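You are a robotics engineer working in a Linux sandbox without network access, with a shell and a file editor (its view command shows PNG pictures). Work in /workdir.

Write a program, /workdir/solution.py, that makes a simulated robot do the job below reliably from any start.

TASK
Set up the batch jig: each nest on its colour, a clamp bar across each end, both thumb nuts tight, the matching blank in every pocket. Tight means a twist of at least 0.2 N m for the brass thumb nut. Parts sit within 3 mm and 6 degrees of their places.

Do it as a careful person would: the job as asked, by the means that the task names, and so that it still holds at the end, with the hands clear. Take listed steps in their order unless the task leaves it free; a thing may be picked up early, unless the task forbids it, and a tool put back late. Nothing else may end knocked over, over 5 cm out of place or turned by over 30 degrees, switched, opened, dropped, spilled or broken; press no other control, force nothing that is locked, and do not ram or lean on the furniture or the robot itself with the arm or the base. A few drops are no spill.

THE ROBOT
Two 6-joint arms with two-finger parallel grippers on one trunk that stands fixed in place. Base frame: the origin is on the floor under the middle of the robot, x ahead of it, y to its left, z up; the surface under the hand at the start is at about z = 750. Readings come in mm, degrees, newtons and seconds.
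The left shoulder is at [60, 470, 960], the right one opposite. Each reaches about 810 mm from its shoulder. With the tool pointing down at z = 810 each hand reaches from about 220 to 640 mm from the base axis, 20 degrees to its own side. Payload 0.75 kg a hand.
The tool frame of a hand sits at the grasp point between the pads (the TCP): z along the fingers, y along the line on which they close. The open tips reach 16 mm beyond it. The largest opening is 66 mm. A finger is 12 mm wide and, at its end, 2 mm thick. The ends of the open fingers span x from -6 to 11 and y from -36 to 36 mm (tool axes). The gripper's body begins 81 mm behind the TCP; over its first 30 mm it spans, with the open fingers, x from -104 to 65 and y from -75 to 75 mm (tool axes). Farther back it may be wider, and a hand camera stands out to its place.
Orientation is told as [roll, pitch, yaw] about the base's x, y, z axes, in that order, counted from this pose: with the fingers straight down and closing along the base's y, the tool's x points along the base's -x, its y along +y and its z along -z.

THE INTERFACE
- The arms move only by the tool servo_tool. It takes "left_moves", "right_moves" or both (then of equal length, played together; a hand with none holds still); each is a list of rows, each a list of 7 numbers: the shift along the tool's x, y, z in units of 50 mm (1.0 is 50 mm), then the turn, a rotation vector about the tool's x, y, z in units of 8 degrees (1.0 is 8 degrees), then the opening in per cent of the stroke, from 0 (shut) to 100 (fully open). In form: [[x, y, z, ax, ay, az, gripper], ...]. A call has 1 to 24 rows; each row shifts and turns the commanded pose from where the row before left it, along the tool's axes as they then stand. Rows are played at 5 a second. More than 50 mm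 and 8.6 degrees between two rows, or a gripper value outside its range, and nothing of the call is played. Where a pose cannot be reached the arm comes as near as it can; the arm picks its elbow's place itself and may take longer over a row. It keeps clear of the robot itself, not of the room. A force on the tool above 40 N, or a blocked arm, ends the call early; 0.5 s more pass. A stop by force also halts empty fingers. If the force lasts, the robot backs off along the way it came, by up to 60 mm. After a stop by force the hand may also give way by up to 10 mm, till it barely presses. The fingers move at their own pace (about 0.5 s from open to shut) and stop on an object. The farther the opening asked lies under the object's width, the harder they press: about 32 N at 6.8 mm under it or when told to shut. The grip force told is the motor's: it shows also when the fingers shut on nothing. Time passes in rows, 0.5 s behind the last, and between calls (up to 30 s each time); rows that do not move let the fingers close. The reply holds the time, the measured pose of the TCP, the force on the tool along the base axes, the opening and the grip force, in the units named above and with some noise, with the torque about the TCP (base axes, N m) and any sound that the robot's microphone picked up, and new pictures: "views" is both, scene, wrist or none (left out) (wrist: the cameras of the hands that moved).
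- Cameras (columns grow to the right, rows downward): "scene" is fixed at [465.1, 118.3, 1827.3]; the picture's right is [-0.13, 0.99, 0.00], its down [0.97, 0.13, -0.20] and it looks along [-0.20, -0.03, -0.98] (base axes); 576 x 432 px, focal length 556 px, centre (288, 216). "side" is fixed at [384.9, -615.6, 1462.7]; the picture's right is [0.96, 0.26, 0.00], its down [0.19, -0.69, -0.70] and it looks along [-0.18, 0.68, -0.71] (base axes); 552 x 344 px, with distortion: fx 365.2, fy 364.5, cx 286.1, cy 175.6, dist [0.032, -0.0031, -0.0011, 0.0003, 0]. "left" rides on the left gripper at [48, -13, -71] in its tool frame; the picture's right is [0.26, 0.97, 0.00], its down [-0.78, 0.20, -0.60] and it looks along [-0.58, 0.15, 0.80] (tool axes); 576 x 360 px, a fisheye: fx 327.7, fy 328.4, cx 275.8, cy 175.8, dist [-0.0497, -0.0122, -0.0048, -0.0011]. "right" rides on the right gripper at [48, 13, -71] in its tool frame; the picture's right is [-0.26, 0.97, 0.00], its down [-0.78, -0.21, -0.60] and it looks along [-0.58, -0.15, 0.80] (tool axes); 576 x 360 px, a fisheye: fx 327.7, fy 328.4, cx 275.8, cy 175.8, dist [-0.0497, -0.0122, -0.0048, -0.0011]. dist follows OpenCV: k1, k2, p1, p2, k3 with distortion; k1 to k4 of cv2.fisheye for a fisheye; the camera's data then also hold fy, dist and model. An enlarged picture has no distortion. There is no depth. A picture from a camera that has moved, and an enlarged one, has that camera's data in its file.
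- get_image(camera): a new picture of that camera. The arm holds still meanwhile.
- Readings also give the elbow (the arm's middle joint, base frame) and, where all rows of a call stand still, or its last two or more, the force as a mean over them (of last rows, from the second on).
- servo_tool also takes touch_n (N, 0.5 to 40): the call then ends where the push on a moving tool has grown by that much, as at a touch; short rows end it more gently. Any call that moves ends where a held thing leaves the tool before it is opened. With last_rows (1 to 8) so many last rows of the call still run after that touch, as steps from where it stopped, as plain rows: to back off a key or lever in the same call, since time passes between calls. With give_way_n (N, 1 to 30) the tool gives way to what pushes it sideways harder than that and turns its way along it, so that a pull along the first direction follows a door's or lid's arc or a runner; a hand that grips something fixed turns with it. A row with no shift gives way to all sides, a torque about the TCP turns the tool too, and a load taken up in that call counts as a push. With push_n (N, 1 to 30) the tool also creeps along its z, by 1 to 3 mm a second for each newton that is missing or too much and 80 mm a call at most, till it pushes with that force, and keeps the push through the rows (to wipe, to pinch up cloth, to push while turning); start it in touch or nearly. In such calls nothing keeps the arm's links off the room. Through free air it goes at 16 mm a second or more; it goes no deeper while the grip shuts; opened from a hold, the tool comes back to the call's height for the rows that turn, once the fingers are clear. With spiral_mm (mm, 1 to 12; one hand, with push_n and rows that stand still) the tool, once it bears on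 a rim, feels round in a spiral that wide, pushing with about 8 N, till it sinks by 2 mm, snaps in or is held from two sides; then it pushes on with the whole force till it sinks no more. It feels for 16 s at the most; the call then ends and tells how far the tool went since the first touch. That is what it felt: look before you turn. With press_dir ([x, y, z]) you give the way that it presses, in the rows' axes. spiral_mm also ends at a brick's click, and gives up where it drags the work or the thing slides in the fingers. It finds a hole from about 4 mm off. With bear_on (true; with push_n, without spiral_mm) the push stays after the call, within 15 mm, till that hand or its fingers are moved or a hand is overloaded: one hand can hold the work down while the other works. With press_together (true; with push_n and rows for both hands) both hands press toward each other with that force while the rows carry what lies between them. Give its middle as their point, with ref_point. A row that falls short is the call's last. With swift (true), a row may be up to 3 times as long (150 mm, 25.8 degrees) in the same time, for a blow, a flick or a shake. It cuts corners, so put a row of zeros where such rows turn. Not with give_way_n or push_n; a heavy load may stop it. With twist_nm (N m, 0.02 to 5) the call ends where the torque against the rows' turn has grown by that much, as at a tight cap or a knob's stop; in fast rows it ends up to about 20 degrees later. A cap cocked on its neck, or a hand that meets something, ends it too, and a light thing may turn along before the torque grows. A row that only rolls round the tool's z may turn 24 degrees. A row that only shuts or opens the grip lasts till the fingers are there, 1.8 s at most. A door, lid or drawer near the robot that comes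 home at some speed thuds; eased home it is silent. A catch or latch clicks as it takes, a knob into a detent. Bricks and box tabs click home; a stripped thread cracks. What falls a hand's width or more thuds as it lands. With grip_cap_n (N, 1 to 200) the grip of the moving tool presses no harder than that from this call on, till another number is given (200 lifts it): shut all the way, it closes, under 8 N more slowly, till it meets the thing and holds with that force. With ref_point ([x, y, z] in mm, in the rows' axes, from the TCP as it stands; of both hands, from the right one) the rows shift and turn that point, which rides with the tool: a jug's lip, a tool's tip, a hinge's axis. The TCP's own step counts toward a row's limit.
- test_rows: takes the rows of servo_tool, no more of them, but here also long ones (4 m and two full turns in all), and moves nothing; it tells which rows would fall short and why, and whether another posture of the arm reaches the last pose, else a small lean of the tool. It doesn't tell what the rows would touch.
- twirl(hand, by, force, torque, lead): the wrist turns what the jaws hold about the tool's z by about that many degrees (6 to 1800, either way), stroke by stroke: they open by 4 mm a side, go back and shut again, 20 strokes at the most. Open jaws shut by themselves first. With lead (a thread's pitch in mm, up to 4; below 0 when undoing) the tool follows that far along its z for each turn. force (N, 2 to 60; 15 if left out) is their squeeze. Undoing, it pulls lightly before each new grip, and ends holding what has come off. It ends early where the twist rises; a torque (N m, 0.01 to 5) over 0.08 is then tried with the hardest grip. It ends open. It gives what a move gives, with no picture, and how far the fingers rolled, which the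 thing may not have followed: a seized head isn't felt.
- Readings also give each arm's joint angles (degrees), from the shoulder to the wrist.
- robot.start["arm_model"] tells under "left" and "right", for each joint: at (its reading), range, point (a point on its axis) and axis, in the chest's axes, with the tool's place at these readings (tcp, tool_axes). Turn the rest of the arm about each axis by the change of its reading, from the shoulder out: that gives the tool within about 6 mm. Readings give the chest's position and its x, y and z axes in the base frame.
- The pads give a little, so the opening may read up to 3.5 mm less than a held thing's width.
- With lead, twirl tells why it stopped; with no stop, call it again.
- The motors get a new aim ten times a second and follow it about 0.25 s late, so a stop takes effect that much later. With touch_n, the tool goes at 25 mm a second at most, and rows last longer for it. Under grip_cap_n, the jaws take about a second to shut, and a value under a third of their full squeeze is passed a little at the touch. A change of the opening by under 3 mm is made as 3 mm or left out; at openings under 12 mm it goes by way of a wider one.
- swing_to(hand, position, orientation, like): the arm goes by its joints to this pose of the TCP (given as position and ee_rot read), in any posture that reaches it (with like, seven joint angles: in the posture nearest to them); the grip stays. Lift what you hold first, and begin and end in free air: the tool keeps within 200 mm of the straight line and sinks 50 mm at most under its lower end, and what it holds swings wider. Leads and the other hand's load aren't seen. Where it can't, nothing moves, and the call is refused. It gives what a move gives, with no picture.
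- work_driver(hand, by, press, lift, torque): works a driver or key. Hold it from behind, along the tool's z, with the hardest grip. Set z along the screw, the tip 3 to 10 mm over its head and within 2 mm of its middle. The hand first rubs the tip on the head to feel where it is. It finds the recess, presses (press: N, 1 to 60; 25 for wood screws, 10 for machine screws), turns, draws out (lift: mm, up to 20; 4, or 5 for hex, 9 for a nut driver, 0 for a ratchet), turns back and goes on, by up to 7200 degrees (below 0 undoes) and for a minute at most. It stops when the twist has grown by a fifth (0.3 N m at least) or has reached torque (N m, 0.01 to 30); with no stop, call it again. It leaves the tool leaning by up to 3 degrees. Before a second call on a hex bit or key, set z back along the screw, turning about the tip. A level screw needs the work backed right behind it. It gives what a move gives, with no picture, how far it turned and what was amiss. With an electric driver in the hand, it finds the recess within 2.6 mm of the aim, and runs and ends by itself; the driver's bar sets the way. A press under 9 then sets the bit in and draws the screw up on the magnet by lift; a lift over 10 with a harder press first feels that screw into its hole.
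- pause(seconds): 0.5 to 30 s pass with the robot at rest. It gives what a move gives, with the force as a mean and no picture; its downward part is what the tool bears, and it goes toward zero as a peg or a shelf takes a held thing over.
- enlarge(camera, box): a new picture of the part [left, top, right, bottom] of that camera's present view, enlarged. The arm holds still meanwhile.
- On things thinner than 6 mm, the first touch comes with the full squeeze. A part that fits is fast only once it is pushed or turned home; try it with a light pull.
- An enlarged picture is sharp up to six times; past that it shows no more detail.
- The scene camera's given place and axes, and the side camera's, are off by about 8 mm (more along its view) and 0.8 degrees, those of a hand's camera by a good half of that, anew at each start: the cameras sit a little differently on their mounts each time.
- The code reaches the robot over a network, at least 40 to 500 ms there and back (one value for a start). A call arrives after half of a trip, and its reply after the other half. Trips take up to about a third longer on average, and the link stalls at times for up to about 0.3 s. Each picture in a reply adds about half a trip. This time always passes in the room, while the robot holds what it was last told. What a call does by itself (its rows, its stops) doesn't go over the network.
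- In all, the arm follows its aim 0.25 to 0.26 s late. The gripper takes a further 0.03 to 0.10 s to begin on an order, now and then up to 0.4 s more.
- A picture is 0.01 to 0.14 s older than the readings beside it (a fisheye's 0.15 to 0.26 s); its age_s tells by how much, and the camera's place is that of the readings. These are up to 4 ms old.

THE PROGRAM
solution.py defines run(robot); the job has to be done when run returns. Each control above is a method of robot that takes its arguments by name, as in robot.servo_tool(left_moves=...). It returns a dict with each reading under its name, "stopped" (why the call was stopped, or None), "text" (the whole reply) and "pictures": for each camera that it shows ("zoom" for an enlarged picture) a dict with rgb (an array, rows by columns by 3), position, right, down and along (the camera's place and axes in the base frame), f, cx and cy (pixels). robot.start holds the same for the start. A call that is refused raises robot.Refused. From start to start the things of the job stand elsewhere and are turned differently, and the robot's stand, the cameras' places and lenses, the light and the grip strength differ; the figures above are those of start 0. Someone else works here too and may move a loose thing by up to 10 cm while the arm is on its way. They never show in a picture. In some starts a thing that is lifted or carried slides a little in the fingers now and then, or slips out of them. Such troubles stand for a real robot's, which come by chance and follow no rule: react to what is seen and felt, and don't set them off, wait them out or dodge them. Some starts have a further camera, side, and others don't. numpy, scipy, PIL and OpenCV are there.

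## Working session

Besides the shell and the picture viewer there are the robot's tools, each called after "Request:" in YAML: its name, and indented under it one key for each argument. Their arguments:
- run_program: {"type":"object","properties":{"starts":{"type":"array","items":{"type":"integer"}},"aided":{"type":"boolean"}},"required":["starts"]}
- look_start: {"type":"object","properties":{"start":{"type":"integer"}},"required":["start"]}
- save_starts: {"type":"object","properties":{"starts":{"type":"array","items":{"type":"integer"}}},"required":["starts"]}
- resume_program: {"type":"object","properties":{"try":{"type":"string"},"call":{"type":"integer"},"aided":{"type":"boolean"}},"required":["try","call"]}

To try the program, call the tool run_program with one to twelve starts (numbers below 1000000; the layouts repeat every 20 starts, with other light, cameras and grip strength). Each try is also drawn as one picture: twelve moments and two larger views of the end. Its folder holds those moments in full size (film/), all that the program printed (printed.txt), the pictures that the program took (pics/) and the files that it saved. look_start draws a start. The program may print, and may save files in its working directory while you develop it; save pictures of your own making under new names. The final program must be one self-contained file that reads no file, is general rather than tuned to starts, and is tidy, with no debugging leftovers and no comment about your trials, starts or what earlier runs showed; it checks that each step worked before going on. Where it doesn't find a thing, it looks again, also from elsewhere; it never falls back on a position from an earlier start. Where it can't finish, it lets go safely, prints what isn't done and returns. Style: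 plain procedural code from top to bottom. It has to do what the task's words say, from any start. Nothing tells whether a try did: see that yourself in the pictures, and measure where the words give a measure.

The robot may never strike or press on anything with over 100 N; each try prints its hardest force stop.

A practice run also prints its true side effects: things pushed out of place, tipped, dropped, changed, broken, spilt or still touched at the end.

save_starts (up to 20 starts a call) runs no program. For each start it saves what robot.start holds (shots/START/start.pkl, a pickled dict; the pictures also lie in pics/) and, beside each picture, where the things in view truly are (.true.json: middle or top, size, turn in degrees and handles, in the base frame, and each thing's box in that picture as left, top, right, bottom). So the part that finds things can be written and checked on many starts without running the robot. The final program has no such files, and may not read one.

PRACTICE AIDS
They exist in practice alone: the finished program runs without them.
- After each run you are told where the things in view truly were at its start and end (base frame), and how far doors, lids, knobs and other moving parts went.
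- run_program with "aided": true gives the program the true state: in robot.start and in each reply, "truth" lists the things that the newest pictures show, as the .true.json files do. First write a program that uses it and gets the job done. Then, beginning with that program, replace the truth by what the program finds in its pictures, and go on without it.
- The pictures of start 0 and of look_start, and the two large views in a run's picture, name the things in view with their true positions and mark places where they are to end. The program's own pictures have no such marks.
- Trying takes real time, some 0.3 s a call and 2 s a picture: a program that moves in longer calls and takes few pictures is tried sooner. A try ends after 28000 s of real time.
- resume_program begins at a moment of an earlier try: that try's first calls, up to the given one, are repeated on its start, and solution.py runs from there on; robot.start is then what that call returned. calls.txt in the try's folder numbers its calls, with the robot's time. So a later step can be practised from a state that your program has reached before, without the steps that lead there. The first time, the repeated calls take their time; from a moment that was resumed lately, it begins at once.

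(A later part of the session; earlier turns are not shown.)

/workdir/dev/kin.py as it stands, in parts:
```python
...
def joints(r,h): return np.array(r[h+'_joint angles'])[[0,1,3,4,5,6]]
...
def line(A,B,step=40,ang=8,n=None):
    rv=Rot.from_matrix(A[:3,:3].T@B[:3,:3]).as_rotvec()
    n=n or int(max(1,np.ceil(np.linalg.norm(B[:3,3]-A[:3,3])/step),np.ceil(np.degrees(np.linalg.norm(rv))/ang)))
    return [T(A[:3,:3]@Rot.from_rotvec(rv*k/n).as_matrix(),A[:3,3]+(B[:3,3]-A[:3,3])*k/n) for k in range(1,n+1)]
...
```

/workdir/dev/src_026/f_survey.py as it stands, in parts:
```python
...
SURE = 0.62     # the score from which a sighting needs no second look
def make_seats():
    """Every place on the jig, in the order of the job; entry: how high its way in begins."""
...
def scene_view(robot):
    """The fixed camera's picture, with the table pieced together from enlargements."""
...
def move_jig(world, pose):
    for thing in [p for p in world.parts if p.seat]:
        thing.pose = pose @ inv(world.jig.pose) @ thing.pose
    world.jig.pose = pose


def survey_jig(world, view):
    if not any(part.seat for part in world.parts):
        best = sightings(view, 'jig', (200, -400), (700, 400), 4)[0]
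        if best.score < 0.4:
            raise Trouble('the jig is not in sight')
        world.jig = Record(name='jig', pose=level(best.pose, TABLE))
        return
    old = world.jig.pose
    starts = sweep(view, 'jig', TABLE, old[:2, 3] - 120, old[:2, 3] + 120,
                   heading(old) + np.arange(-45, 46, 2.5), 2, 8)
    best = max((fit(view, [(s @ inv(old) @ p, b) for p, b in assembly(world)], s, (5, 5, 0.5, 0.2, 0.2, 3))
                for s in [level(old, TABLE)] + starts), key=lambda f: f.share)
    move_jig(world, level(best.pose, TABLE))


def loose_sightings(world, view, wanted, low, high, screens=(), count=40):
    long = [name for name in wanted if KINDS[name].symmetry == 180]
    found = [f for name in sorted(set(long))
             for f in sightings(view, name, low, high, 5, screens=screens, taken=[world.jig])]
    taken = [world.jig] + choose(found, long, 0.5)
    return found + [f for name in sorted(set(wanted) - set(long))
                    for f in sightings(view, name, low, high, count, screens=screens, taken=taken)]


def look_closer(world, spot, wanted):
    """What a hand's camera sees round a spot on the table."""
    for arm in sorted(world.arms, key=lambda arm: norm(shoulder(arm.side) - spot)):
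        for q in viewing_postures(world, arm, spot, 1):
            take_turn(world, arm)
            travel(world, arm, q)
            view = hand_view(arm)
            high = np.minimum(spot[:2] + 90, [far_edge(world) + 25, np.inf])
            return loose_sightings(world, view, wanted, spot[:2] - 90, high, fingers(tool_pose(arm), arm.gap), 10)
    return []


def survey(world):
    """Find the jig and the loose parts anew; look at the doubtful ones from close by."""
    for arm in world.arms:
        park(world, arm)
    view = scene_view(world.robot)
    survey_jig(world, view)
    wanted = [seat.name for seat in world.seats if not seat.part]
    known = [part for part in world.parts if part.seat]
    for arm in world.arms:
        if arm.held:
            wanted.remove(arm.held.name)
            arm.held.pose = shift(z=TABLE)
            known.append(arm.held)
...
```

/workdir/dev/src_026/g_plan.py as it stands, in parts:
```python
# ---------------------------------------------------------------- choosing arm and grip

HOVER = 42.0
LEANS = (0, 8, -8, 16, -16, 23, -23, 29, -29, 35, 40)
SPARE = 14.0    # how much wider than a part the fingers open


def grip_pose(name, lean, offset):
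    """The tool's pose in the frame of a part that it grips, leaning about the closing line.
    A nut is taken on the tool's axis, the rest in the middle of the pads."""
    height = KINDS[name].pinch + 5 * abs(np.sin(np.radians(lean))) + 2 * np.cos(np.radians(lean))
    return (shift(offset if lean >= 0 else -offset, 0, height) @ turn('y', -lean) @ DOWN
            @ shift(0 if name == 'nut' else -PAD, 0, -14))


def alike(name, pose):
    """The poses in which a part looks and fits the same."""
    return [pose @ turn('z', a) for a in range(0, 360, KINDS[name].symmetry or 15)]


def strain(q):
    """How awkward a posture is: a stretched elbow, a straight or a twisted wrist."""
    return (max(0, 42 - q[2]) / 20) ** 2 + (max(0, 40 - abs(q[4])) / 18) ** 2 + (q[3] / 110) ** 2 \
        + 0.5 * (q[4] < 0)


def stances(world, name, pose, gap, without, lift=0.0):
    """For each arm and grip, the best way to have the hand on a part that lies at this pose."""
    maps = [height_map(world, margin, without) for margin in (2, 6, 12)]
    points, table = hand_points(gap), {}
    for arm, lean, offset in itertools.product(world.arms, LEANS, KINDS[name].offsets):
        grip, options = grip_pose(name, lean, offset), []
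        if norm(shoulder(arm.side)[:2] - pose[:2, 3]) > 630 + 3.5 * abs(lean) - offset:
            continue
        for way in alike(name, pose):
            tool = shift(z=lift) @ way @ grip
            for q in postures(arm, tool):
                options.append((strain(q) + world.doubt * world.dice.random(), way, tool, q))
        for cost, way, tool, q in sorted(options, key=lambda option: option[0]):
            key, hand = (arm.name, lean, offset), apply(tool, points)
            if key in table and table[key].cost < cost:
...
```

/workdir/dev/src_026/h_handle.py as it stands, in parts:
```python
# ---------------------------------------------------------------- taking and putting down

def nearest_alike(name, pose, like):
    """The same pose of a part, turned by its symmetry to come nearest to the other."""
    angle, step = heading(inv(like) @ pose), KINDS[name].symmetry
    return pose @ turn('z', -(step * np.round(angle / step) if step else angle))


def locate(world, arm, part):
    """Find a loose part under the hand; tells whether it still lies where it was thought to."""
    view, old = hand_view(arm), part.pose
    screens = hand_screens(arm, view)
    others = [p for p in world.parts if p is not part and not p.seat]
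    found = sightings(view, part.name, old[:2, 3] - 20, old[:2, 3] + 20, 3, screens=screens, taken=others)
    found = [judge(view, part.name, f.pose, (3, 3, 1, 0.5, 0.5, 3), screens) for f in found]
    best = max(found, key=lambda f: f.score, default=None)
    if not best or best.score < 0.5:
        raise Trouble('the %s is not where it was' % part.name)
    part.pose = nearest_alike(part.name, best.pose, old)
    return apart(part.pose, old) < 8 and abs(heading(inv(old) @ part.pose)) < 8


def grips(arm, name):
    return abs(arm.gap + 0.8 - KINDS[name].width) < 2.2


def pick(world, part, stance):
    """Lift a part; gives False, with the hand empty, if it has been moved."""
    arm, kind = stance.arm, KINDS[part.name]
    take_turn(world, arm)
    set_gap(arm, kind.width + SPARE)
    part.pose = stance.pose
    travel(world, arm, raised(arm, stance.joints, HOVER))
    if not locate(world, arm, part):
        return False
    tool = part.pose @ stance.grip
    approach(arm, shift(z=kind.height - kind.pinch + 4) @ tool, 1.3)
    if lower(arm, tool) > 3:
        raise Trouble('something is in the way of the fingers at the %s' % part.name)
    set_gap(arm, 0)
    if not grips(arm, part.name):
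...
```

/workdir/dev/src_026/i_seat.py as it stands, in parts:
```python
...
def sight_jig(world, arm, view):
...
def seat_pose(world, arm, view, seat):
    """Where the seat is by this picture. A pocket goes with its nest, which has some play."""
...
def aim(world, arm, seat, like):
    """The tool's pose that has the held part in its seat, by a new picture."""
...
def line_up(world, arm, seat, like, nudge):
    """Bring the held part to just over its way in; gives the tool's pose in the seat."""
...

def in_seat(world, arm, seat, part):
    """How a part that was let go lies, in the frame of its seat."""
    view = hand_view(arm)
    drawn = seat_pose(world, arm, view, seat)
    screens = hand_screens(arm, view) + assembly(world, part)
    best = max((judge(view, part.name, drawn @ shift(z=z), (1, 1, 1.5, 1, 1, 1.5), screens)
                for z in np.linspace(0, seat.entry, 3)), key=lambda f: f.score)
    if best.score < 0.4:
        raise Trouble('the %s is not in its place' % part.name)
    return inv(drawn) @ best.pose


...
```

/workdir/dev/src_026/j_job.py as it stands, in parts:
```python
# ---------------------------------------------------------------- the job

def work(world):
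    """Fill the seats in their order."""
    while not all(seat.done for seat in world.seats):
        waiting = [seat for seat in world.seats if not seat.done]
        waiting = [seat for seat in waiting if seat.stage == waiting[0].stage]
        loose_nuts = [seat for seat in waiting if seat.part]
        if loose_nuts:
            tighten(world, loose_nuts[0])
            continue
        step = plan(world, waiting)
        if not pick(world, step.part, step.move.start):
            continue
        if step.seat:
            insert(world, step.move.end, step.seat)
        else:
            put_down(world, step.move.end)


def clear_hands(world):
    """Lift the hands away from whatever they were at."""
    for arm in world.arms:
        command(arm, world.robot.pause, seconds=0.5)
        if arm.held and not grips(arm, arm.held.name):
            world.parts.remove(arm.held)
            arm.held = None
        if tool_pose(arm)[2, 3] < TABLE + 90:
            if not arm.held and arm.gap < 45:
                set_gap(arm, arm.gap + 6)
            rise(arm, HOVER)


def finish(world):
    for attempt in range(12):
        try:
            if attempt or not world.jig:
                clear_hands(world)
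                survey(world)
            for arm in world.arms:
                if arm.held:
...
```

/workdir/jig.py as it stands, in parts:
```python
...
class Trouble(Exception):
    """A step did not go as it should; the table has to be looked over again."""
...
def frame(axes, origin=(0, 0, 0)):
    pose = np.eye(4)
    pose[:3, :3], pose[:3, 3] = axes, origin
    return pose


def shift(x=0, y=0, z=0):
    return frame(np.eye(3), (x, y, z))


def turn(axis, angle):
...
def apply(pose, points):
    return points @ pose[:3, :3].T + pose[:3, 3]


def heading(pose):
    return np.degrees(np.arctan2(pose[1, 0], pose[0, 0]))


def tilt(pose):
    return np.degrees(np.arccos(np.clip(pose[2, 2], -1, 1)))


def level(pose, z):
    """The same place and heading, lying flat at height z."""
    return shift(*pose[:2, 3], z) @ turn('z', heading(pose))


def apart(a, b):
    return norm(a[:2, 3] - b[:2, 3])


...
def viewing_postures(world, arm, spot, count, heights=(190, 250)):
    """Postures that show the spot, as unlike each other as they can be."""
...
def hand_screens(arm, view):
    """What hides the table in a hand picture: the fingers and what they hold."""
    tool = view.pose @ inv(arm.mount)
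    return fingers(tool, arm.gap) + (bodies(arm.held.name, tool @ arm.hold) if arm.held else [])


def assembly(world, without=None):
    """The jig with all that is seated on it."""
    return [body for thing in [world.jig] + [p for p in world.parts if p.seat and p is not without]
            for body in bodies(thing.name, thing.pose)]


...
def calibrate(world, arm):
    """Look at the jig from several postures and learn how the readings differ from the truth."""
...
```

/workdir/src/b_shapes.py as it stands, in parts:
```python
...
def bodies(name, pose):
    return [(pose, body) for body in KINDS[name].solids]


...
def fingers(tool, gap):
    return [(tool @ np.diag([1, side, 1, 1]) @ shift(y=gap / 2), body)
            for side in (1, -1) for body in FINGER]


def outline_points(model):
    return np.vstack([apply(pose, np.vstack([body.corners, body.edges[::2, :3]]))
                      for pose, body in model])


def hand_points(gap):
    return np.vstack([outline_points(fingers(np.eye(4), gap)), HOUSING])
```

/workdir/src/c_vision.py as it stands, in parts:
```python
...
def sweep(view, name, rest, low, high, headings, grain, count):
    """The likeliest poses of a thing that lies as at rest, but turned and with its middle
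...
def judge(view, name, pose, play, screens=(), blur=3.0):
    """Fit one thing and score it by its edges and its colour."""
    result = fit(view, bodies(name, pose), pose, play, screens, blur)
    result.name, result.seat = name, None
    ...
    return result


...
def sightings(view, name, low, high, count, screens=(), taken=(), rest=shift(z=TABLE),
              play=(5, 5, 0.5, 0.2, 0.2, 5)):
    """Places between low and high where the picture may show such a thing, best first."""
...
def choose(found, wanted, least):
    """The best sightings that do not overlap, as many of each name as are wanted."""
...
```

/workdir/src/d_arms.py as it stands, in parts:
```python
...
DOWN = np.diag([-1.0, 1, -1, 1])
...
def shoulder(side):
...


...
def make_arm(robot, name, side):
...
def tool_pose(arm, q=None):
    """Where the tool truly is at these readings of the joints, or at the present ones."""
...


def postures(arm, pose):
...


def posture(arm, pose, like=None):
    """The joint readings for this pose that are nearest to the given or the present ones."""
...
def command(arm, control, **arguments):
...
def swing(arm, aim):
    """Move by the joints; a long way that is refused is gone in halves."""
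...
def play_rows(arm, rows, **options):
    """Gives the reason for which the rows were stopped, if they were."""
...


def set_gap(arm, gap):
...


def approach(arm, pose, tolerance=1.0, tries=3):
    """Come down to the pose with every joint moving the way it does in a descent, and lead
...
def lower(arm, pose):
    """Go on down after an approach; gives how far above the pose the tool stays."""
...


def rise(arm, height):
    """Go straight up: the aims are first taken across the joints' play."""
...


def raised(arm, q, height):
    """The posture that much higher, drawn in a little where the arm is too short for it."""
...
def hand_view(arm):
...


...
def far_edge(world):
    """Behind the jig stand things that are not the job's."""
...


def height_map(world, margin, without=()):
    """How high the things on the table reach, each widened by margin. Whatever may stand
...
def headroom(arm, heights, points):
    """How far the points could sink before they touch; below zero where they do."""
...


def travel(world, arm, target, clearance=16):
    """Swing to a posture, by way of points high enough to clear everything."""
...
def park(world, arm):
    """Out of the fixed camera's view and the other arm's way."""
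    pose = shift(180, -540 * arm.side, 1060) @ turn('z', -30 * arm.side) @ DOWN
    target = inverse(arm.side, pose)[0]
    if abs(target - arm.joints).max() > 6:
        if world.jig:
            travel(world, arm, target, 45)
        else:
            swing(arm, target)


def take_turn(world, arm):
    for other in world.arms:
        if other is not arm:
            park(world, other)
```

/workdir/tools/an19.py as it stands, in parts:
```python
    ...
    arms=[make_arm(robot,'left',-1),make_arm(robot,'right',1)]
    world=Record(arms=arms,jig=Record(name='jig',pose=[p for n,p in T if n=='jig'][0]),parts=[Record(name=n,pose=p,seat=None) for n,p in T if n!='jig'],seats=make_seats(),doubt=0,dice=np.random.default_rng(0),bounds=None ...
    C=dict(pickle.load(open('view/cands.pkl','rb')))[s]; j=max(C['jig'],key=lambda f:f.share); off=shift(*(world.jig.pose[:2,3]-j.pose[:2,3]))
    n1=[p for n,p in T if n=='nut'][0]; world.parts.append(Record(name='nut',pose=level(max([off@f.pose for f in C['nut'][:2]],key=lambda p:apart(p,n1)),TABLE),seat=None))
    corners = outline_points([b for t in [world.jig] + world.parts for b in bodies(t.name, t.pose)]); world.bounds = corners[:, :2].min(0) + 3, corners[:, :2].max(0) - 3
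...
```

```bash
cd /workdir; python - <<'E'
s=open('src/f_survey.py').read()
i=s.index('def survey_jig(')
s=s[:i]+'''def survey_jig(world, view):
    if not any(part.seat for part in world.parts):
        best = sightings(view, 'jig', (200, -400), (700, 400), 4)[0]
        if best.score < 0.4:
            raise Trouble('the jig is not in sight')
        world.jig = Record(name='jig', pose=level(best.pose, TABLE))
        return
    old = world.jig.pose
    starts = sweep(view, 'jig', shift(z=TABLE), old[:2, 3] - 120, old[:2, 3] + 120,
                   heading(old) + np.arange(-45, 46, 2.5), 2, 8)
    best = max((fit(view, [(s @ inv(old) @ p, b) for p, b in assembly(world)], s, (5, 5, 0.5, 0.2, 0.2, 3))
                for s in [level(old, TABLE)] + starts), key=lambda f: f.share)
    move_jig(world, level(best.pose, TABLE))


def table_sightings(world, view, wanted, low, high, screens=(), count=40):
    """Sightings of parts that stand on the table; the long ones are found first."""
    long = [name for name in wanted if KINDS[name].symmetry == 180]
    found = [f for name in sorted(set(long)) for f in sightings(view, name, low, high, 5, screens, [world.jig])]
    taken = [world.jig] + choose(found, long, 0.5)
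    return found + [f for name in sorted(set(wanted) - set(long))
                    for f in sightings(view, name, low, high, count, screens, taken)]


def seat_sighting(view, seat, pose, screens):
    """A part in or over its seat, which is at this pose; lie is its pose in the seat's frame."""
    best = max((judge(view, seat.name, pose @ shift(z=z), (1, 1, 1.5, 1, 1, 1.5), screens)
                for z in np.linspace(0, seat.entry, 3)), key=lambda f: f.score)
    best.lie = inv(pose) @ best.pose
    high = 2.2 + (seat.entry if seat.name == 'nut' else 0)
    if -5 < best.lie[2, 3] < high and norm(best.lie[:2, 3]) < 2.5 and tilt(best.lie) < 4:
        best.seat = seat
    return best


def stray_sightings(world, view, name, low, high, screens, taken):
    """Sightings of a part that may have fallen: any way up, on the table, on the jig or in a seat."""
    screens = screens + assembly(world)
    found = [f for z, rest in itertools.product((0, 14, 26, 38), KINDS[name].rests)
             for f in sightings(view, name, low, high, 3, screens, taken, shift(z=TABLE + z) @ rest, [5] * 6)]
    exact, wide = height_map(world, 0), height_map(world, 20)
    found = [f for f in found for corners in [apply(f.pose, KINDS[name].solids[0].corners)]
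             if headroom(world.arms[0], exact, corners) > -11 and headroom(world.arms[0], wide, corners) < 15]
    for seat in world.seats:
        pose = world.jig.pose @ seat.pose
        if seat.name == name and not seat.part and (low < pose[:2, 3]).all() and (pose[:2, 3] < high).all():
            found.append(seat_sighting(view, seat, pose, screens))
            found[-1].score += 0.03
    return found


def look_closer(world, spot, missing, taken):
    """What a hand's camera sees round a spot on the table. It sees better than the fixed one."""
    for arm in sorted(world.arms, key=lambda arm: norm(shoulder(arm.side) - spot)):
        for q in viewing_postures(world, arm, spot, 1):
            take_turn(world, arm)
            travel(world, arm, q, 45)
            view = hand_view(arm)
            low, high = spot[:2] - 90, np.minimum(spot[:2] + 90, [far_edge(world) + 25, np.inf])
            screens = hand_screens(arm, view)
            found = table_sightings(world, view, missing, low, high, screens, 10)
            for name in sorted(set(missing) & world.handled):
                found += stray_sightings(world, view, name, low, high, screens, taken)
            for f in found:
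                f.score += 0.1
            return found
    return []


def take_seat(world, part, seat):
    part.pose = world.jig.pose @ seat.pose @ shift(z=seat.entry if seat.name == 'nut' else 0)
    part.seat, seat.part, seat.done = seat, part, seat.name != 'nut'


def list_parts(world, known, chosen):
    """Make the chosen sightings the loose parts, and stretch the job's bounds round them."""
    world.parts = list(known)
    for f in chosen:
        astray = tilt(f.pose) > 7 or f.pose[2, 3] > TABLE + 7
        world.parts.append(Record(name=f.name, pose=f.pose if astray else level(f.pose, TABLE),
                                  seat=None, astray=astray))
    if not world.handled:
        sure = [world.jig] + [f for f in chosen if f.score > SURE]
        corners = outline_points([body for thing in sure for body in bodies(thing.name, thing.pose)])
        world.bounds = corners[:, :2].min(0) + 3, corners[:, :2].max(0) - 3


def spots_to_search(world, traces, doubtful):
    """Where a part was last, where one may have been seen, and then all of the job's ground."""
    (_, right), (_, left) = world.bounds
    grid = [np.array([far_edge(world) - back, y, TABLE])
            for y in np.arange(right - 30, left + 90, 120) for back in (50, 175)]
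    start = (traces + [world.jig.pose[:3, 3]])[0]
    return [s for s in traces + doubtful + sorted(grid, key=lambda s: norm(s - start))
            if right - 160 < s[1] < left + 160]


def survey(world):
    """Find the jig and the loose parts anew; look for the doubtful ones from close by."""
    for arm in world.arms:
        park(world, arm)
    view = scene_view(world.robot)
    survey_jig(world, view)
    wanted, held = [seat.name for seat in world.seats if not seat.part], [a.held for a in world.arms if a.held]
    for part in held:
        wanted.remove(part.name)
        part.pose = shift(z=TABLE)
    known = [part for part in world.parts if part.seat] + held
    before = [part for part in world.parts if not any(part is other for other in known)]
    found = table_sightings(world, view, wanted, np.array([170, -650]), np.array([far_edge(world) + 25, 650]))
    list_parts(world, known, choose(found, wanted, 0.3))
    for arm in world.arms:
        if not arm.calibrated:
            calibrate(world, arm)
    looked = []
    while len(sure := choose(found, wanted, SURE)) < len(wanted):
        missing = [name for name in wanted if wanted.count(name) > [f.name for f in sure].count(name)]
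        traces = [np.r_[p.pose[:2, 3], TABLE] for p in before if p.name in missing
                  and not any(f.name == p.name and apart(f.pose, p.pose) < 15 for f in sure)]
        doubtful = [f.pose[:3, 3] for f in choose(found, wanted, 0.3) if f.score <= SURE and tilt(f.pose) < 7]
        spot = next((s for s in spots_to_search(world, traces, doubtful)
                     if all(norm((s - t)[:2]) > 45 for t in looked)), None)
        if spot is None:
            break
        looked.append(spot)
        list_parts(world, known, sure)
        found = [f for f in found if f.score > SURE or norm((f.pose[:3, 3] - spot)[:2]) > 45]
        found += look_closer(world, spot, missing, [world.jig] + world.parts)
    chosen = choose(found, wanted, 0.52)
    list_parts(world, known, chosen)
    for f, part in zip(chosen, world.parts[len(known):]):
        if f.seat:
            take_seat(world, part, f.seat)
'''
open('src/f_survey.py','w').write(s+'\n\n')

open('src/g_plan.py','w').write('''# ---------------------------------------------------------------- choosing arm and grip

HOVER = 42.0
LEANS = (0, 8, -8, 16, -16, 23, -23, 29, -29, 35, 40)
STEEP = (45, -45, 90, -90, 135, -135, 180)      # for parts that have fallen over
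SPARE = 14.0    # how much wider than a part the fingers open


def grip_pose(name, lean, offset):
    """The tool's pose in the frame of a part that it grips, leaning about the closing line.
    A nut is taken on the tool's axis, the rest in the middle of the pads. A hexagon that
    lies on a flat can only be taken across its corners."""
    if lean in STEEP:
        return (turn('z', 30 * (name == 'hexagon')) @ shift(z=KINDS[name].height - KINDS[name].pinch * 0.7)
                @ turn('y', -lean) @ DOWN @ shift(-PAD, 0, -9))
    height = KINDS[name].pinch + 5 * abs(np.sin(np.radians(lean))) + 2 * np.cos(np.radians(lean))
    return (shift(offset if lean >= 0 else -offset, 0, height) @ turn('y', -lean) @ DOWN
            @ shift(0 if name == 'nut' else -PAD, 0, -14))


def alike(name, pose):
    """The poses in which a part looks and fits the same."""
    ends = [pose]
    if tilt(pose) > 45 and name != 'nut':
        ends.append(pose @ shift(z=KINDS[name].height) @ turn('x', 180))
    return [end @ turn('z', a) for end in ends for a in range(0, 360, KINDS[name].symmetry or 15)]


def strain(q):
    """How awkward a posture is: a stretched arm, a straight or a twisted wrist."""
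    return ((max(0, 42 - q[2]) / 20) ** 2 + (max(0, q[1] - 60) / 4) ** 2 + (max(0, 40 - abs(q[4])) / 18) ** 2
            + (q[3] / 110) ** 2 + 0.5 * (q[4] < 0) + (max(0, abs(q[5]) - 150) / 15) ** 2)


def stances(world, name, pose, gap, without, leans=LEANS, lift=0.0):
    """For each arm and grip, the best way to have the hand on a part that lies at this pose."""
    maps = [height_map(world, margin, without) for margin in (2, 6, 12)]
    points, table = hand_points(gap), {}
    for arm, lean, offset in itertools.product(world.arms, leans, KINDS[name].offsets):
        grip, options = grip_pose(name, lean, offset), []
        if norm(shoulder(arm.side)[:2] - pose[:2, 3]) > 630 + 3.5 * abs(lean) - offset:
            continue
        for way in alike(name, pose):
            tool = shift(z=lift) @ way @ grip
            if tool[2, 2] < -0.6 and abs(tool[2, 1]) < 0.45:
                options += [(strain(q) + 20 * tool[2, 1] ** 2 + world.doubt * world.dice.random(), way, tool, q)
                            for q in postures(arm, tool) if q[1] < 66 and q[2] > 22 and abs(q[4]) > 14]
        for cost, way, tool, q in sorted(options, key=lambda option: option[0]):
            key, hand = (arm.name, lean, offset), apply(tool, points)
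            if key in table and table[key].cost < cost:
                break
            high = [h for h in postures(arm, shift(z=HOVER + 18) @ tool) if abs(h - q).max() < 45]
            if high and headroom(arm, maps[0], hand) > 0:
                cost += sum(p for p, m in zip((1.0, 0.3), maps[1:]) if headroom(arm, m, hand) < 0)
                if key not in table or cost < table[key].cost:
                    table[key] = Record(arm=arm, key=key, cost=cost, pose=way, grip=grip, joints=q)
    return table


def release_height(world, seat):
    """A nest next to a seated one is let go above it, and slides down its pins."""
    beside = [s for s in world.seats if s.part and 'nest' in s.name and apart(s.pose, seat.pose) < 50]
    return 10.5 if 'nest' in seat.name and beside else seat.entry - 0.5 if seat.name == 'nut' else 0.0


def seat_stances(world, seat):
    return stances(world, seat.name, world.jig.pose @ seat.pose, KINDS[seat.name].width + 5, [],
                   lift=release_height(world, seat))


def part_stances(world, part, pose=None):
    steep = STEEP if part.astray and tilt(part.pose) > 45 else ()
    return stances(world, part.name, part.pose if pose is None else pose,
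                   KINDS[part.name].width + SPARE, [part], steep or LEANS)


def best_move(start, end, care):
    """The cheapest grip that serves at both ends; care weighs the end."""
    moves = [Record(cost=start[key].cost + care * (end[key].cost + min(abs(key[1]) / 32, 1.3) ** 2
                                                   + (key[2] / 36) ** 2), start=start[key], end=end[key])
             for key in start if key in end]
    return min(moves, key=lambda move: move.cost, default=Record(cost=np.inf))


def free_spots(world, part, count, rest=np.eye(4)):
    """Bare places among the job's things, those that both arms reach best first."""
    heights, (low, high) = height_map(world, 14, [part]), world.bounds
    points, spots = outline_points(bodies(part.name, shift(z=0.5) @ rest)), []
    symmetry = 360 if 45 < tilt(rest) < 135 else KINDS[part.name].symmetry
    places = sorted(itertools.product(np.arange(low[0], high[0], 12), np.arange(low[1], high[1], 12)),
                    key=lambda p: max(norm(shoulder(side)[:2] - p) for side in (1, -1)))
    for place in places:
        if all(norm(spot[:2, 3] - place) > 35 for spot in spots):
            for angle in range(0, symmetry or 1, 45 if symmetry in (90, 360) else 30):
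                pose = shift(*place, TABLE) @ turn('z', angle)
                body = apply(pose, points)
                if (body[:, :2] > low).all() and (body[:, :2] < high).all() \\
                        and headroom(world.arms[0], heights, body) > 0:
                    spots.append(pose @ rest)
        if len(spots) >= count:
            break
    return spots


def route(world, part, start, ends, rest):
    """The first move of a part on its way to one of the ends, which are (seat, stances):
    straight there, or to a spot on the table from which another grip takes it on."""
    best = min((Record(move=best_move(start, end, 2), part=part, seat=seat) for seat, end in ends),
               key=lambda step: step.move.cost)
    best.cost = best.move.cost
    if best.cost > 3 + 3 * part.astray:
        for spot in free_spots(world, part, 48 if part.astray else 20, rest):
            between = part_stances(world, part, spot)
            first = best_move(start, between, 0.5)
            cost = 2.5 + first.cost + min(best_move(between, end, 2).cost for _, end in ends)
            if cost < best.cost:
                best = Record(cost=cost, move=first, part=part, seat=None)
    return best


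def plan(world, seats):
    """The next move. A part that has fallen is first stood on the table again."""
    for part in world.parts:
        if part.astray and not part.seat:
            ends = [(None, part_stances(world, part, spot)) for spot in free_spots(world, part, 24)]
            step = route(world, part, part_stances(world, part), ends, KINDS[part.name].rests[:2][-1])
            if step.cost < np.inf:
                return step
    ends = [(seat, seat_stances(world, seat)) for seat in seats]
    options = [(part, part_stances(world, part), [end for end in ends if end[0].name == part.name and end[1]])
               for part in world.parts if not part.seat and not part.astray
               and part.name in [seat.name for seat in seats]]
    options = [(min(best_move(start, end, 2).cost for _, end in ends), part, start, ends)
               for part, start, ends in options if start and ends]
    for _, part, start, ends in sorted(options, key=lambda option: option[0]):
        step = route(world, part, start, ends, np.eye(4))
        if step.cost < np.inf:
            return step
    raise Trouble('no %s can be found and brought to its place' % seats[0].name)


''')

open('src/h_handle.py','w').write('''# ---------------------------------------------------------------- taking and putting down

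def nearest_alike(name, pose, like):
    """The same pose of a part, turned by its symmetry to come nearest to the other."""
    angle, step = heading(inv(like) @ pose), KINDS[name].symmetry
    return pose @ turn('z', -(step * np.round(angle / step) if step else angle))


def locate(world, arm, part):
    """Find a loose part under the hand; tells whether it still lies where it was thought to."""
    view, old = hand_view(arm), part.pose
    screens = hand_screens(arm, view)
    if part.astray:
        found = [judge(view, part.name, shift(x, y) @ old, [3] * 6, screens + assembly(world), 6)
                 for x, y in itertools.product((-4, 0, 4), repeat=2)]
    else:
        others = [p for p in world.parts if p is not part and not p.seat]
        found = [judge(view, part.name, f.pose, (3, 3, 1, 0.5, 0.5, 3), screens)
                 for f in sightings(view, part.name, old[:2, 3] - 20, old[:2, 3] + 20, 3, screens, others)]
    best = max(found, key=lambda f: f.score, default=None)
    if not best or best.score < (0.42 if part.astray else 0.5):
        raise Trouble('the %s is not where it was' % part.name)
    part.pose = nearest_alike(part.name, best.pose, old)
    return apart(part.pose, old) < 8 and abs(heading(inv(old) @ part.pose)) < 8


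def grips(arm, name):
    return -3 < arm.gap - KINDS[name].width < 4.5


def pick(world, part, stance):
    """Lift a part; gives False, with the hand empty, if it has been moved."""
    arm, opening = stance.arm, KINDS[part.name].width + SPARE
    take_turn(world, arm)
    set_gap(arm, opening)
    part.pose = stance.pose
    travel(world, arm, raised(arm, stance.joints, HOVER))
    if not locate(world, arm, part):
        return False
    tool = part.pose @ stance.grip
    depth = outline_points(bodies(part.name, part.pose))[:, 2].max() - apply(tool, hand_points(0))[:, 2].min()
    approach(arm, shift(z=min(depth + 4, 30)) @ tool, 1.3)
    if lower(arm, tool) > 3:
        raise Trouble('something is in the way of the fingers at the %s' % part.name)
    world.handled.add(part.name)
    set_gap(arm, 0)
    if not grips(arm, part.name):
        set_gap(arm, opening)
        raise Trouble('the fingers missed the %s' % part.name)
    miss = (inv(tool) @ tool_pose(arm))[:3, 3] * [1, 0, 1]
    arm.held, arm.hold, arm.key = part, shift(*-miss) @ inv(stance.grip), stance.key
    rise(arm, HOVER)
    return True


def measure_hold(arm, view):
    """How the part sits in the fingers; it may have slid or swung between the pads."""
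    name, tool = arm.held.name, view.pose @ inv(arm.mount)
    if not grips(arm, name):
        raise Trouble('the %s has slipped' % name)

    def attempt(hold):
        return fit(view, bodies(name, tool @ hold), tool @ hold, (2, 0.7, 1.5, 1, 2, 1),
                   fingers(tool, arm.gap), 5)

    best = attempt(arm.hold)
    if best.share < 0.75:
        slides = [shift(PAD + x, 0, 14 + z) @ turn('y', a) @ shift(-PAD, 0, -14) @ arm.hold
                  for x, z, a in itertools.product((-4, 0, 4), (-2, 2, 6), (-6, 0, 6))]
        best = max([best] + [attempt(hold) for hold in slides], key=lambda f: f.share)
    if best.share < 0.4:
        raise Trouble('the %s does not show in the fingers' % name)
    arm.hold = inv(tool) @ best.pose
    return best.share


def let_go(arm, spare):
    """Open, and leave the part where it is."""
    part = arm.held
    part.pose, arm.held = tool_pose(arm) @ arm.hold, None
    set_gap(arm, arm.gap + 1 + spare)
    rise(arm, HOVER)


def put_down(world, stance):
    """Set the held part on a bare place; the table straightens one that has swung in the fingers."""
    arm, part, tool = stance.arm, stance.arm.held, stance.pose @ stance.grip
    travel(world, arm, raised(arm, stance.joints, HOVER))
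    approach(arm, shift(z=12) @ tool, 3)
    if not any(lower(arm, shift(z=z) @ tool) > 1.5 for z in (3, -2, -5, -8)):
        raise Trouble('the %s finds no ground' % part.name)
    if tool_pose(arm)[2, 3] > tool[2, 3] + 11:
        raise Trouble('something lies where the %s was to go' % part.name)
    let_go(arm, SPARE - 4)
    part.astray = tilt(stance.pose) > 45
    part.pose = stance.pose if part.astray else level(part.pose, TABLE)


def set_aside(world, arm):
    """Get rid of the held part, so that it can be taken anew."""
    name = arm.held.name
    for rest in KINDS[name].rests:
        for spot in free_spots(world, arm.held, 40, rest):
            options = stances(world, name, spot, KINDS[name].width + SPARE, [arm.held], arm.key[1:2])
            if arm.key in options:
                take_turn(world, arm)
                return put_down(world, options[arm.key])
    raise Trouble('there is no room to put the %s down' % name)


''')

s=open('src/i_seat.py').read()
i=s.index('def in_seat(')
s=s[:i]+'''def look_in_seat(world, arm, seat, part):
    view = hand_view(arm)
    seen = seat_sighting(view, seat, seat_pose(world, arm, view, seat),
                         hand_screens(arm, view) + assembly(world, part))
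    if seen.score < 0.4 or not seen.seat:
        raise Trouble('the %s does not sit in its place' % part.name)
    return seen.lie


def feel_for_pocket(arm, tool):
    """Rub a blank that has caught on the rim round till it sinks; gives the tool's new goal."""
    play_rows(arm, [[0.0] * 7] * 3, push_n=4, spiral_mm=3, press_dir=(-tool_pose(arm)[2, :3]).tolist())
    return shift(*(tool_pose(arm) - tool)[:2, 3]) @ tool


def slide_home(arm, seat, tool, rest):
    """Lower the part step by step; tells whether it got down without catching."""
    return (all(lower(arm, shift(z=z) @ tool) < 2 for z in np.arange(seat.entry - 4, rest, -8))
            and lower(arm, shift(z=rest - 1.5) @ tool) < 3.4)


def insert(world, stance, seat):
    """Put the held part in its seat; a nut is started on the tip of its stud."""
    arm, part, rest = stance.arm, stance.arm.held, release_height(world, seat)
    travel(world, arm, raised(arm, stance.joints, HOVER + seat.entry - rest - 6))
    for x, y in ((0, 0), (0, 0), (0.6, 0), (-0.6, 0), (0, 0.6), (0, -0.6)):
        tool = line_up(world, arm, seat, stance.pose, shift(x, y))
        if part.name == 'nut':
            if lower(arm, shift(z=rest - 3) @ tool) < 1:
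                lower(arm, shift(z=rest - 6) @ tool)
            swing(arm, rolled(arm, arm.aim, min(arm.aim[5] * arm.side + 45, 170)))
            break
        if slide_home(arm, seat, tool, rest):
            break
        if part.name in BLANK_FOR.values() and tool_pose(arm)[2, 3] > tool[2, 3] + seat.entry - 3:
            tool = feel_for_pocket(arm, tool)
            if slide_home(arm, seat, tool, rest):
                break
        rise(arm, seat.entry + 8 + tool[2, 3] - tool_pose(arm)[2, 3])
    else:
        raise Trouble('the %s does not go into its place' % part.name)
    let_go(arm, 6)
    look_in_seat(world, arm, seat, part)
    take_seat(world, part, seat)


# ---------------------------------------------------------------- tightening

PITCH = 1.25
TIGHT = 0.3    # N m as read, which includes the friction of the wrist


def rolled(arm, q, roll):
    """The posture with the last joint at this angle, counted in the sense that tightens."""
    return np.r_[q[:5], roll * arm.side]


def free_rolls(world, stance, nut):
    """The longest stretch through which the hand can roll on the nut."""
    arm, heights = stance.arm, height_map(world, 3, [nut])
    points, runs = hand_points(KINDS['nut'].width + SPARE), [[]]
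    for roll in range(-160, 161, 10):
        tool = shift(z=-7) @ tool_pose(arm, rolled(arm, stance.joints, roll))
        if abs(tool[2, 1]) < 0.2 and headroom(arm, heights, apply(tool, points)) > 0:
            runs[-1].append(roll)
        else:
            runs.append([])
    run = max(runs, key=len)
    if len(run) < 4:
        raise Trouble('there is no room to turn the nut')
    return run[0], run[-1]


def take_nut(arm, goal, roll):
    """Open, roll back, come onto the nut again if the hand has strayed, and shut."""
    set_gap(arm, KINDS['nut'].width + SPARE)
    swing(arm, rolled(arm, arm.joints + arm.sag, roll))
    if norm((tool_pose(arm) - tool_pose(arm, goal))[:3, 3] * [1, 1, 0.7]) > 1.8:
        approach(arm, tool_pose(arm, rolled(arm, goal, roll)))
        swing(arm, arm.joints + arm.sag)
    set_gap(arm, 0)
    if not grips(arm, 'nut'):
        raise Trouble('the fingers missed the nut on its stud')


def wrench(arm):
    """Turn on in small steps; gives the hardest twist before the pads slip."""
    start, twists = arm.aim, [0.0]
    while len(twists) < 9 and max(twists) < TIGHT and grips(arm, 'nut'):
        swing(arm, rolled(arm, start, start[5] * arm.side + 3.5 * len(twists)))
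        twists.append(-arm.moment @ tool_pose(arm)[:3, 2])
    return max(twists)


def tighten(world, seat):
    """Run the nut down stroke by stroke, then twist it tight."""
    nut, options = seat.part, part_stances(world, seat.part)
    if not options:
        raise Trouble('no hand reaches the nut on its stud')
    stance = min(options.values(), key=lambda option: option.cost + abs(option.key[1]) / 4)
    arm, (first, last) = stance.arm, free_rolls(world, stance, nut)
    take_turn(world, arm)
    set_gap(arm, KINDS['nut'].width + SPARE)
    travel(world, arm, raised(arm, stance.joints, HOVER))
    height = np.clip(look_in_seat(world, arm, seat, nut)[2, 3], 0, seat.entry)
    home = nearest_alike('nut', world.jig.pose @ seat.pose, stance.pose) @ stance.grip
    rows = int(np.ceil((last - first) / 13.4))
    turned, twists = 0.0, [0.0]
    while twists[-1] < TIGHT and sum(twist > 0.8 * TIGHT for twist in twists) < 3:
        if turned > 10 * 360 or len(twists) > 10:
            raise Trouble('the nut does not get tight')
        goal = posture(arm, shift(z=max(height - PITCH * turned / 360, 0)) @ home, stance.joints)
        take_nut(arm, goal, first)
        stopped = twists[-1] > 0.15 or play_rows(
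            arm, [[0, 0, 0, 0, 0, (last - first) / rows / 8, 0]] * rows, twist_nm=0.15)
        turned += arm.joints[5] * arm.side - first
        if stopped:
            take_nut(arm, goal, first)
            twists.append(wrench(arm))
    set_gap(arm, KINDS['nut'].width + SPARE)
    rise(arm, HOVER)
    travel(world, arm, raised(arm, stance.joints, HOVER))
    if look_in_seat(world, arm, seat, nut)[2, 3] > 3:
        raise Trouble('the nut binds before it is down on the bar')
    nut.pose, seat.done = world.jig.pose @ seat.pose, True


'''
open('src/i_seat.py','w').write(s)

open('src/j_job.py','w').write('''# ---------------------------------------------------------------- the job

def work(world):
    """Fill the seats in their order."""
    while not all(seat.done for seat in world.seats):
        waiting = [seat for seat in world.seats if not seat.done]
        waiting = [seat for seat in waiting if seat.stage == waiting[0].stage]
        loose_nuts = [seat for seat in waiting if seat.part]
        if loose_nuts:
            tighten(world, loose_nuts[0])
            continue
        step = plan(world, waiting)
        world.moves += 1
        if world.moves > 70:
            raise Trouble('the parts do not get to their places')
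        if not pick(world, step.part, step.move.start):
            continue
        if step.seat:
            insert(world, step.move.end, step.seat)
        else:
            put_down(world, step.move.end)


def inspect(world):
    """Look the filled jig over from above; a blank that does not show has to be found again."""
    spot = world.jig.pose[:3, 3]
    arm = min(world.arms, key=lambda arm: norm(shoulder(arm.side) - spot))
    doubted = [seat for seat in world.seats if seat.name in BLANK_FOR.values()]
    take_turn(world, arm)
    set_gap(arm, 70)
    for q in viewing_postures(world, arm, spot, 3):
        travel(world, arm, q, 45)
        view = hand_view(arm)
        sight_jig(world, arm, view)
        seen = [seat_sighting(view, seat, seat.part.pose, hand_screens(arm, view) + assembly(world, seat.part))
                for seat in doubted]
        doubted = [seat for seat, f in zip(doubted, seen) if f.score < 0.4 or not f.seat]
        if not doubted:
            return
    for seat in doubted:
        seat.part.seat, seat.part, seat.done = None, None, False
    raise Trouble('the %s has left its pocket' % doubted[0].name)


def clear_hands(world):
    """Lift the hands away from whatever they were at, and note what has slipped from them."""
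    for arm in world.arms:
        command(arm, world.robot.pause, seconds=0.5)
        low = tool_pose(arm)[2, 3] < TABLE + 90
        if arm.held and not grips(arm, arm.held.name):
            arm.held.pose, arm.held = tool_pose(arm) @ arm.hold, None
        elif low and not arm.held and arm.gap < 30:
            set_gap(arm, arm.gap + 8)
        if low:
            rise(arm, HOVER)


def empty_hands(world):
    for arm in world.arms:
        if arm.held:
            set_aside(world, arm)


def finish(world):
    setbacks, fresh = [], bool(world.jig)
    while setbacks.count(sum(seat.done for seat in world.seats)) < 8 and len(setbacks) < 25:
        try:
            if not fresh:
                clear_hands(world)
                survey(world)
            empty_hands(world)
            work(world)
            inspect(world)
            break
        except Trouble as reason:
            print('Looking again:', reason)
            setbacks.append(sum(seat.done for seat in world.seats))
            world.doubt, fresh = min(0.3 * setbacks.count(setbacks[-1]), 1.5), False
    for step in (clear_hands, empty_hands, park_arms):
        try:
            step(world)
        except Trouble as reason:
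            print('While clearing up:', reason)
    undone = [seat.name for seat in world.seats if not seat.done]
    print('Not done: ' + ', '.join(undone) if undone else 'The jig is set up.')


def run(robot):
    world = Record(robot=robot, arms=[make_arm(robot, 'left', -1), make_arm(robot, 'right', 1)],
                   jig=None, parts=[], seats=make_seats(), bounds=None, handled=set(), moves=0, doubt=0,
                   dice=np.random.default_rng(0))
    finish(world)
''')
def sub(path, old, new, count=1):
    s=open(path).read()
    assert old in s, (path, old)
    open(path,'w').write(s.replace(old,new,count))
sub('src/d_arms.py','''def take_turn(world, arm):
    for other in world.arms:
        if other is not arm:
            park(world, other)
''','''def park_arms(world, but=None):
    for arm in world.arms:
        if arm is not but:
            park(world, arm)
''')
sub('src/d_arms.py',"        if world.jig:\n","        if world.bounds:\n")
sub('src/f_survey.py','''    for arm in world.arms:
        park(world, arm)
    view = scene''','''    park_arms(world)
    view = scene''')
import glob
for f in glob.glob('src/*.py'):
    s=open(f).read(); open(f,'w').write(s.replace('take_turn(world, arm)','park_arms(world, but=arm)'))
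E
cd tools; python - <<'E'
s=open('an19.py').read()
s=s.replace("Record(name=n,pose=p,seat=None)","Record(name=n,pose=p,seat=None,astray=False)").replace("TABLE),seat=None))","TABLE),seat=None,astray=False))").replace("open('view/cands.pkl'","open('/workdir/view/cands.pkl'")
open('an19.py','w').write(s)
E
ls /workdir/view/cands.pkl; python an19.py
```

```text
/workdir/view/cands.pkl
100 10s 23 gre>L0/0:0.0 red>L0/0:0.1 blu>L0/0:0.0 bar~R0/0:0.0 bar>L-16/22:1.4 bar~R0/0:0.0 bar>L-16/22:1.5 nut>L0/3:0.0 nut~R8/3:0.0 nut>L0/3:0.0 sea>L0/0:0.0 hex>L0/0:0.0 hex>L0/0:0.0 hex>L8/0:0.1 cub>L23/0:1.1 cub~R0/0:0.0 cub>L0/0:0.6 sea~R0/0:0.0 sea>L0/0:0.0 sea~R-8/0:0.0 sea>L0/0:0.6 cub~R0/0:0.0 cub>L0/0:0.6
101 7s 20 gre>L0/0:0.0 red>L0/0:0.0 blu>L0/0:0.1 bar~R0/0:0.0 bar>L0/0:0.6 bar~R0/0:0.0 bar>L0/0:0.6 nut>R-23/3:1.1 nut>L23/3:1.1 sea>L0/0:0.0 cub>L0/0:0.0 hex>L0/0:0.1 cub>L16/0:0.5 cub>L-16/0:1.1 sea>R23/0:1.7 hex>L-29/0:2.9 hex~R0/0:0.0 hex>L0/0:0.6 sea~R0/0:0.0 sea>L0/0:0.6
102 8s 23 red>L0/0:0.0 gre>L0/0:0.3 blu>L0/0:0.0 bar~R0/0:0.0 bar>L0/0:0.6 bar~R0/0:0.0 bar>L0/0:0.6 nut>L0/3:0.0 nut~R0/3:0.0 nut>L0/3:0.0 sea>L0/0:0.0 cub>L0/0:0.0 cub>L16/0:0.5 hex>L-16/0:0.6 sea>L23/0:1.8 sea~R0/0:0.0 sea>L0/0:0.0 hex~R16/0:0.3 hex>L8/0:0.1 cub~R0/0:0.0 cub>L0/0:0.6 hex~R0/0:0.0 hex>L0/0:0.6
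103 7s 21 red>L-8/0:0.1 gre>L0/0:0.3 blu>L-8/0:0.1 bar~R16/0:0.1 bar>L0/0:0.6 bar~R16/0:0.2 bar>L0/0:0.6 nut>L8/3:0.1 nut~R-8/3:0.0 nut>L0/3:0.0 sea>L0/0:0.0 sea>L0/0:0.0 cub>L0/0:0.0 cub>L0/0:0.0 hex>L8/0:0.2 sea>L8/0:1.0 hex>L23/0:1.3 cub~R0/0:0.0 cub>L0/0:0.6 hex~R-8/0:0.0 hex>L0/0:0.6
104 6s 20 red>L-8/0:0.1 gre>L0/0:1.3 blu>L-8/0:0.1 bar>R0/0:0.6 bar~R-8/0:0.0 bar>L-8/0:0.7 nut>R0/3:0.0 nut~R-8/3:0.0 nut>L0/3:0.0 hex>L0/0:0.0 sea>L0/0:0.0 sea>R0/0:0.1 cub>L8/0:0.1 cub>R-8/0:0.7 sea>R23/0:1.1 hex>R-16/0:1.8 cub~R-8/0:0.1 cub>L0/0:0.6 hex~R0/0:0.0 hex>L0/0:0.6
105 0s 2 red>L-16/0:0.5 TROUBLE no green nest can be found and brought to its place
106 7s 22 red>L0/0:0.0 gre>L0/0:0.3 blu>L0/0:0.0 bar>R-23/22:2.4 bar~R0/0:0.0 bar>L8/22:0.9 nut>R23/3:1.1 nut~R0/3:0.0 nut>L8/3:0.1 cub>L16/0:0.6 sea>L23/0:1.0 sea>R23/0:1.7 sea>R29/0:2.4 cub>L35/0:3.6 cub~R0/0:0.0 cub>L0/0:0.6 hex~R0/0:0.0 hex>L0/0:0.0 hex~R0/0:0.0 hex>L0/0:0.6 hex~R0/0:0.0 hex>L0/0:0.6
107 5s 19 red>L0/0:0.0 gre>L-8/0:0.2 blu>L0/0:0.1 bar>R0/0:0.6 bar~R0/0:0.0 bar>L0/0:0.6 nut>R0/3:0.1 nut>R35/3:2.6 sea>R0/0:0.0 hex>L8/0:0.1 sea>R-8/0:0.2 cub>R-8/0:0.7 hex>R16/0:1.1 cub>R-23/0:1.7 sea>R23/0:2.2 cub~R-8/0:0.0 cub>L0/0:0.6 hex~R-8/0:0.0 hex>L0/0:0.6
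108 8s 24 gre>L0/0:0.0 red>L0/0:0.0 blu>L0/0:0.0 bar~R0/0:0.3 bar>L-29/22:4.0 bar~R-8/22:0.2 bar~L35/22:1.6 bar>L16/22:1.7 nut>L16/3:0.5 nut~R0/3:0.0 nut>L0/3:0.0 hex>L0/0:0.0 cub>L0/0:0.0 sea>L8/0:0.1 sea>L16/0:0.5 hex>L-29/0:2.8 sea~R16/0:0.1 sea>L0/0:0.0 cub~R0/0:0.0 cub>L0/0:0.6 cub~R0/0:0.0 cub>L0/0:0.6 hex~R0/0:0.0 hex>L0/0:0.6
109 9s 24 red>L0/0:0.3 gre>L0/0:0.0 blu>L0/0:0.0 bar~R-8/22:0.2 bar~L40/22:2.2 bar>L0/0:0.6 bar~R0/0:0.0 bar~L40/22:2.2 bar>L8/0:0.7 nut>R29/3:1.7 nut~R8/3:0.2 nut>L8/3:0.4 sea>L0/0:0.0 cub>L0/0:0.0 cub>L8/0:0.1 hex>L16/0:0.5 cub>L16/0:0.6 sea>R29/0:2.7 hex~R0/0:0.0 hex>L0/0:0.6 sea~R0/0:0.0 sea>L0/0:0.6 hex~R0/0:0.0 hex>L8/0:0.7
110 6s 19 gre>L0/0:0.0 red>L0/0:0.4 blu>L-8/0:0.1 bar>R0/0:0.6 bar~R-16/22:0.4 bar>L0/22:0.7 nut>R0/3:0.0 nut~R0/3:0.0 nut>L0/3:0.0 sea>L0/0:0.0 hex>L0/0:0.0 hex>L0/0:0.0 sea>R0/0:0.1 cub>L16/0:0.5 cub>R-8/0:0.7 sea>R29/0:1.7 cub>R-23/0:1.7 hex~R-8/0:0.0 hex>L0/0:0.6
111 6s 22 red>L0/0:0.0 gre>L-29/0:1.9 blu>L-8/0:0.4 bar>R-8/0:0.7 bar~R-23/22:1.9 bar>L0/0:0.6 nut>R8/3:0.1 nut~R0/3:0.0 nut>L0/3:0.0 sea>L0/0:0.0 sea>R8/0:0.1 sea>R29/0:1.7 cub>R-23/0:1.7 hex>R23/0:2.4 cub~R0/0:0.0 cub>L-8/0:0.4 hex~R0/0:0.0 hex>L8/0:0.8 hex~R0/0:0.0 hex>L16/0:1.6 cub~R0/0:0.0 cub>L0/0:0.6
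112 7s 18 gre>L-8/0:0.4 red>L-8/0:0.1 blu>L-8/0:0.2 bar>R8/0:0.7 bar~R8/22:0.7 bar>L23/22:2.2 nut>R-8/3:0.1 nut~R16/3:3.0 nut>L8/3:0.1 hex>L0/0:0.0 cub>L0/0:0.0 hex>L8/0:0.1 sea>R-8/0:0.1 cub>L-8/0:0.4 cub>R-16/0:1.1 sea>R23/0:1.4 hex>L23/0:1.7 sea>R35/0:2.7
113 7s 21 red>L0/0:0.0 gre>L-8/0:0.1 blu>L0/0:0.0 bar>R8/22:0.9 bar~R-8/22:0.4 bar>L23/22:3.2 nut>R8/3:0.1 nut~R-8/3:0.0 nut>L0/3:0.0 sea>L0/0:0.0 hex>L0/0:0.0 sea>L0/0:0.0 sea>L-23/0:1.1 hex>L23/0:1.5 cub>R-23/0:1.7 cub~R0/0:0.0 cub>L0/0:0.0 hex~R0/0:0.0 hex>L0/0:0.0 cub~R-16/0:0.5 cub>L0/0:0.6
114 0s 5 gre>L-8/0:0.2 red>L-8/0:0.2 blu>L-8/0:0.2 bar>L8/22:0.9 TROUBLE no bar can be found and brought to its place
115 7s 22 red>L0/0:0.3 gre>L0/0:1.3 blu>L0/0:0.0 bar~R-29/22:1.2 bar>L-8/22:0.9 bar~R-29/22:1.6 bar>L-8/22:0.9 nut>L0/3:0.0 nut~R-16/3:0.1 nut>L0/3:0.0 hex>L0/0:0.0 cub>L0/0:0.0 cub>L-8/0:0.2 sea>L-23/0:1.1 sea>L23/0:1.2 sea>L35/0:2.9 cub~R0/0:0.0 cub>L0/0:0.6 hex~R0/0:0.0 hex>L0/0:0.6 hex~R0/0:0.0 hex>L0/0:0.6
116 5s 19 red>L0/0:0.0 gre>L0/0:1.3 blu>L0/0:0.0 bar~R8/0:0.0 bar>L0/0:0.6 bar~R40/22:2.6 bar>L23/22:2.2 nut>L23/3:1.1 nut>R29/3:2.1 sea>L0/0:0.0 hex>L0/0:0.0 cub>L0/0:0.0 sea>L0/0:0.0 cub>L0/0:0.0 hex>L8/0:0.1 sea>L-16/0:1.1 hex>L23/0:2.0 cub~R0/0:0.0 cub>L0/0:0.6
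117 3s 17 gre>L0/0:0.0 red>L0/0:0.0 blu>L0/0:0.1 bar>R0/22:0.7 bar>R-16/22:1.3 nut>R-8/3:0.1 nut>R-16/3:0.5 sea>R0/0:0.0 sea>R0/0:0.0 sea>R0/0:0.0 cub>R-8/0:0.1 hex>R16/0:0.5 cub>R0/0:0.6 hex>R-16/0:1.1 cub>R-16/0:1.5 hex~R-8/0:0.0 hex>L0/0:0.6
118 9s 23 red>L0/0:0.0 gre>L0/0:0.0 blu>L0/0:0.0 bar~R0/0:0.0 bar>L8/22:0.9 bar~R0/0:0.0 bar>L8/22:0.9 nut>L0/3:0.0 nut~R0/3:0.0 nut>L0/3:0.0 cub>L0/0:0.0 cub>L0/0:0.0 sea>L8/0:0.1 hex>L16/0:0.5 sea>R23/0:1.6 cub~R-8/0:0.0 cub>L0/0:0.6 hex~R-8/0:0.0 hex>L0/0:0.6 hex~R0/0:0.0 hex>L0/0:0.6 sea~R0/0:0.0 sea>L0/0:0.6
119 5s 17 red>L-16/0:0.5 gre>L40/24:6.6 blu>L-23/0:1.5 bar>R0/0:0.9 bar~R40/22:3.0 bar>L0/0:0.6 nut>R0/3:0.0 nut>R35/3:2.5 sea>R0/0:0.0 sea>R8/0:0.1 sea>R-16/0:0.6 cub>R-8/0:0.7 cub>R-23/0:1.1 cub>L-16/0:1.1 hex>R23/0:1.4 hex>R16/0:3.1 hex>R35/0:6.1
```

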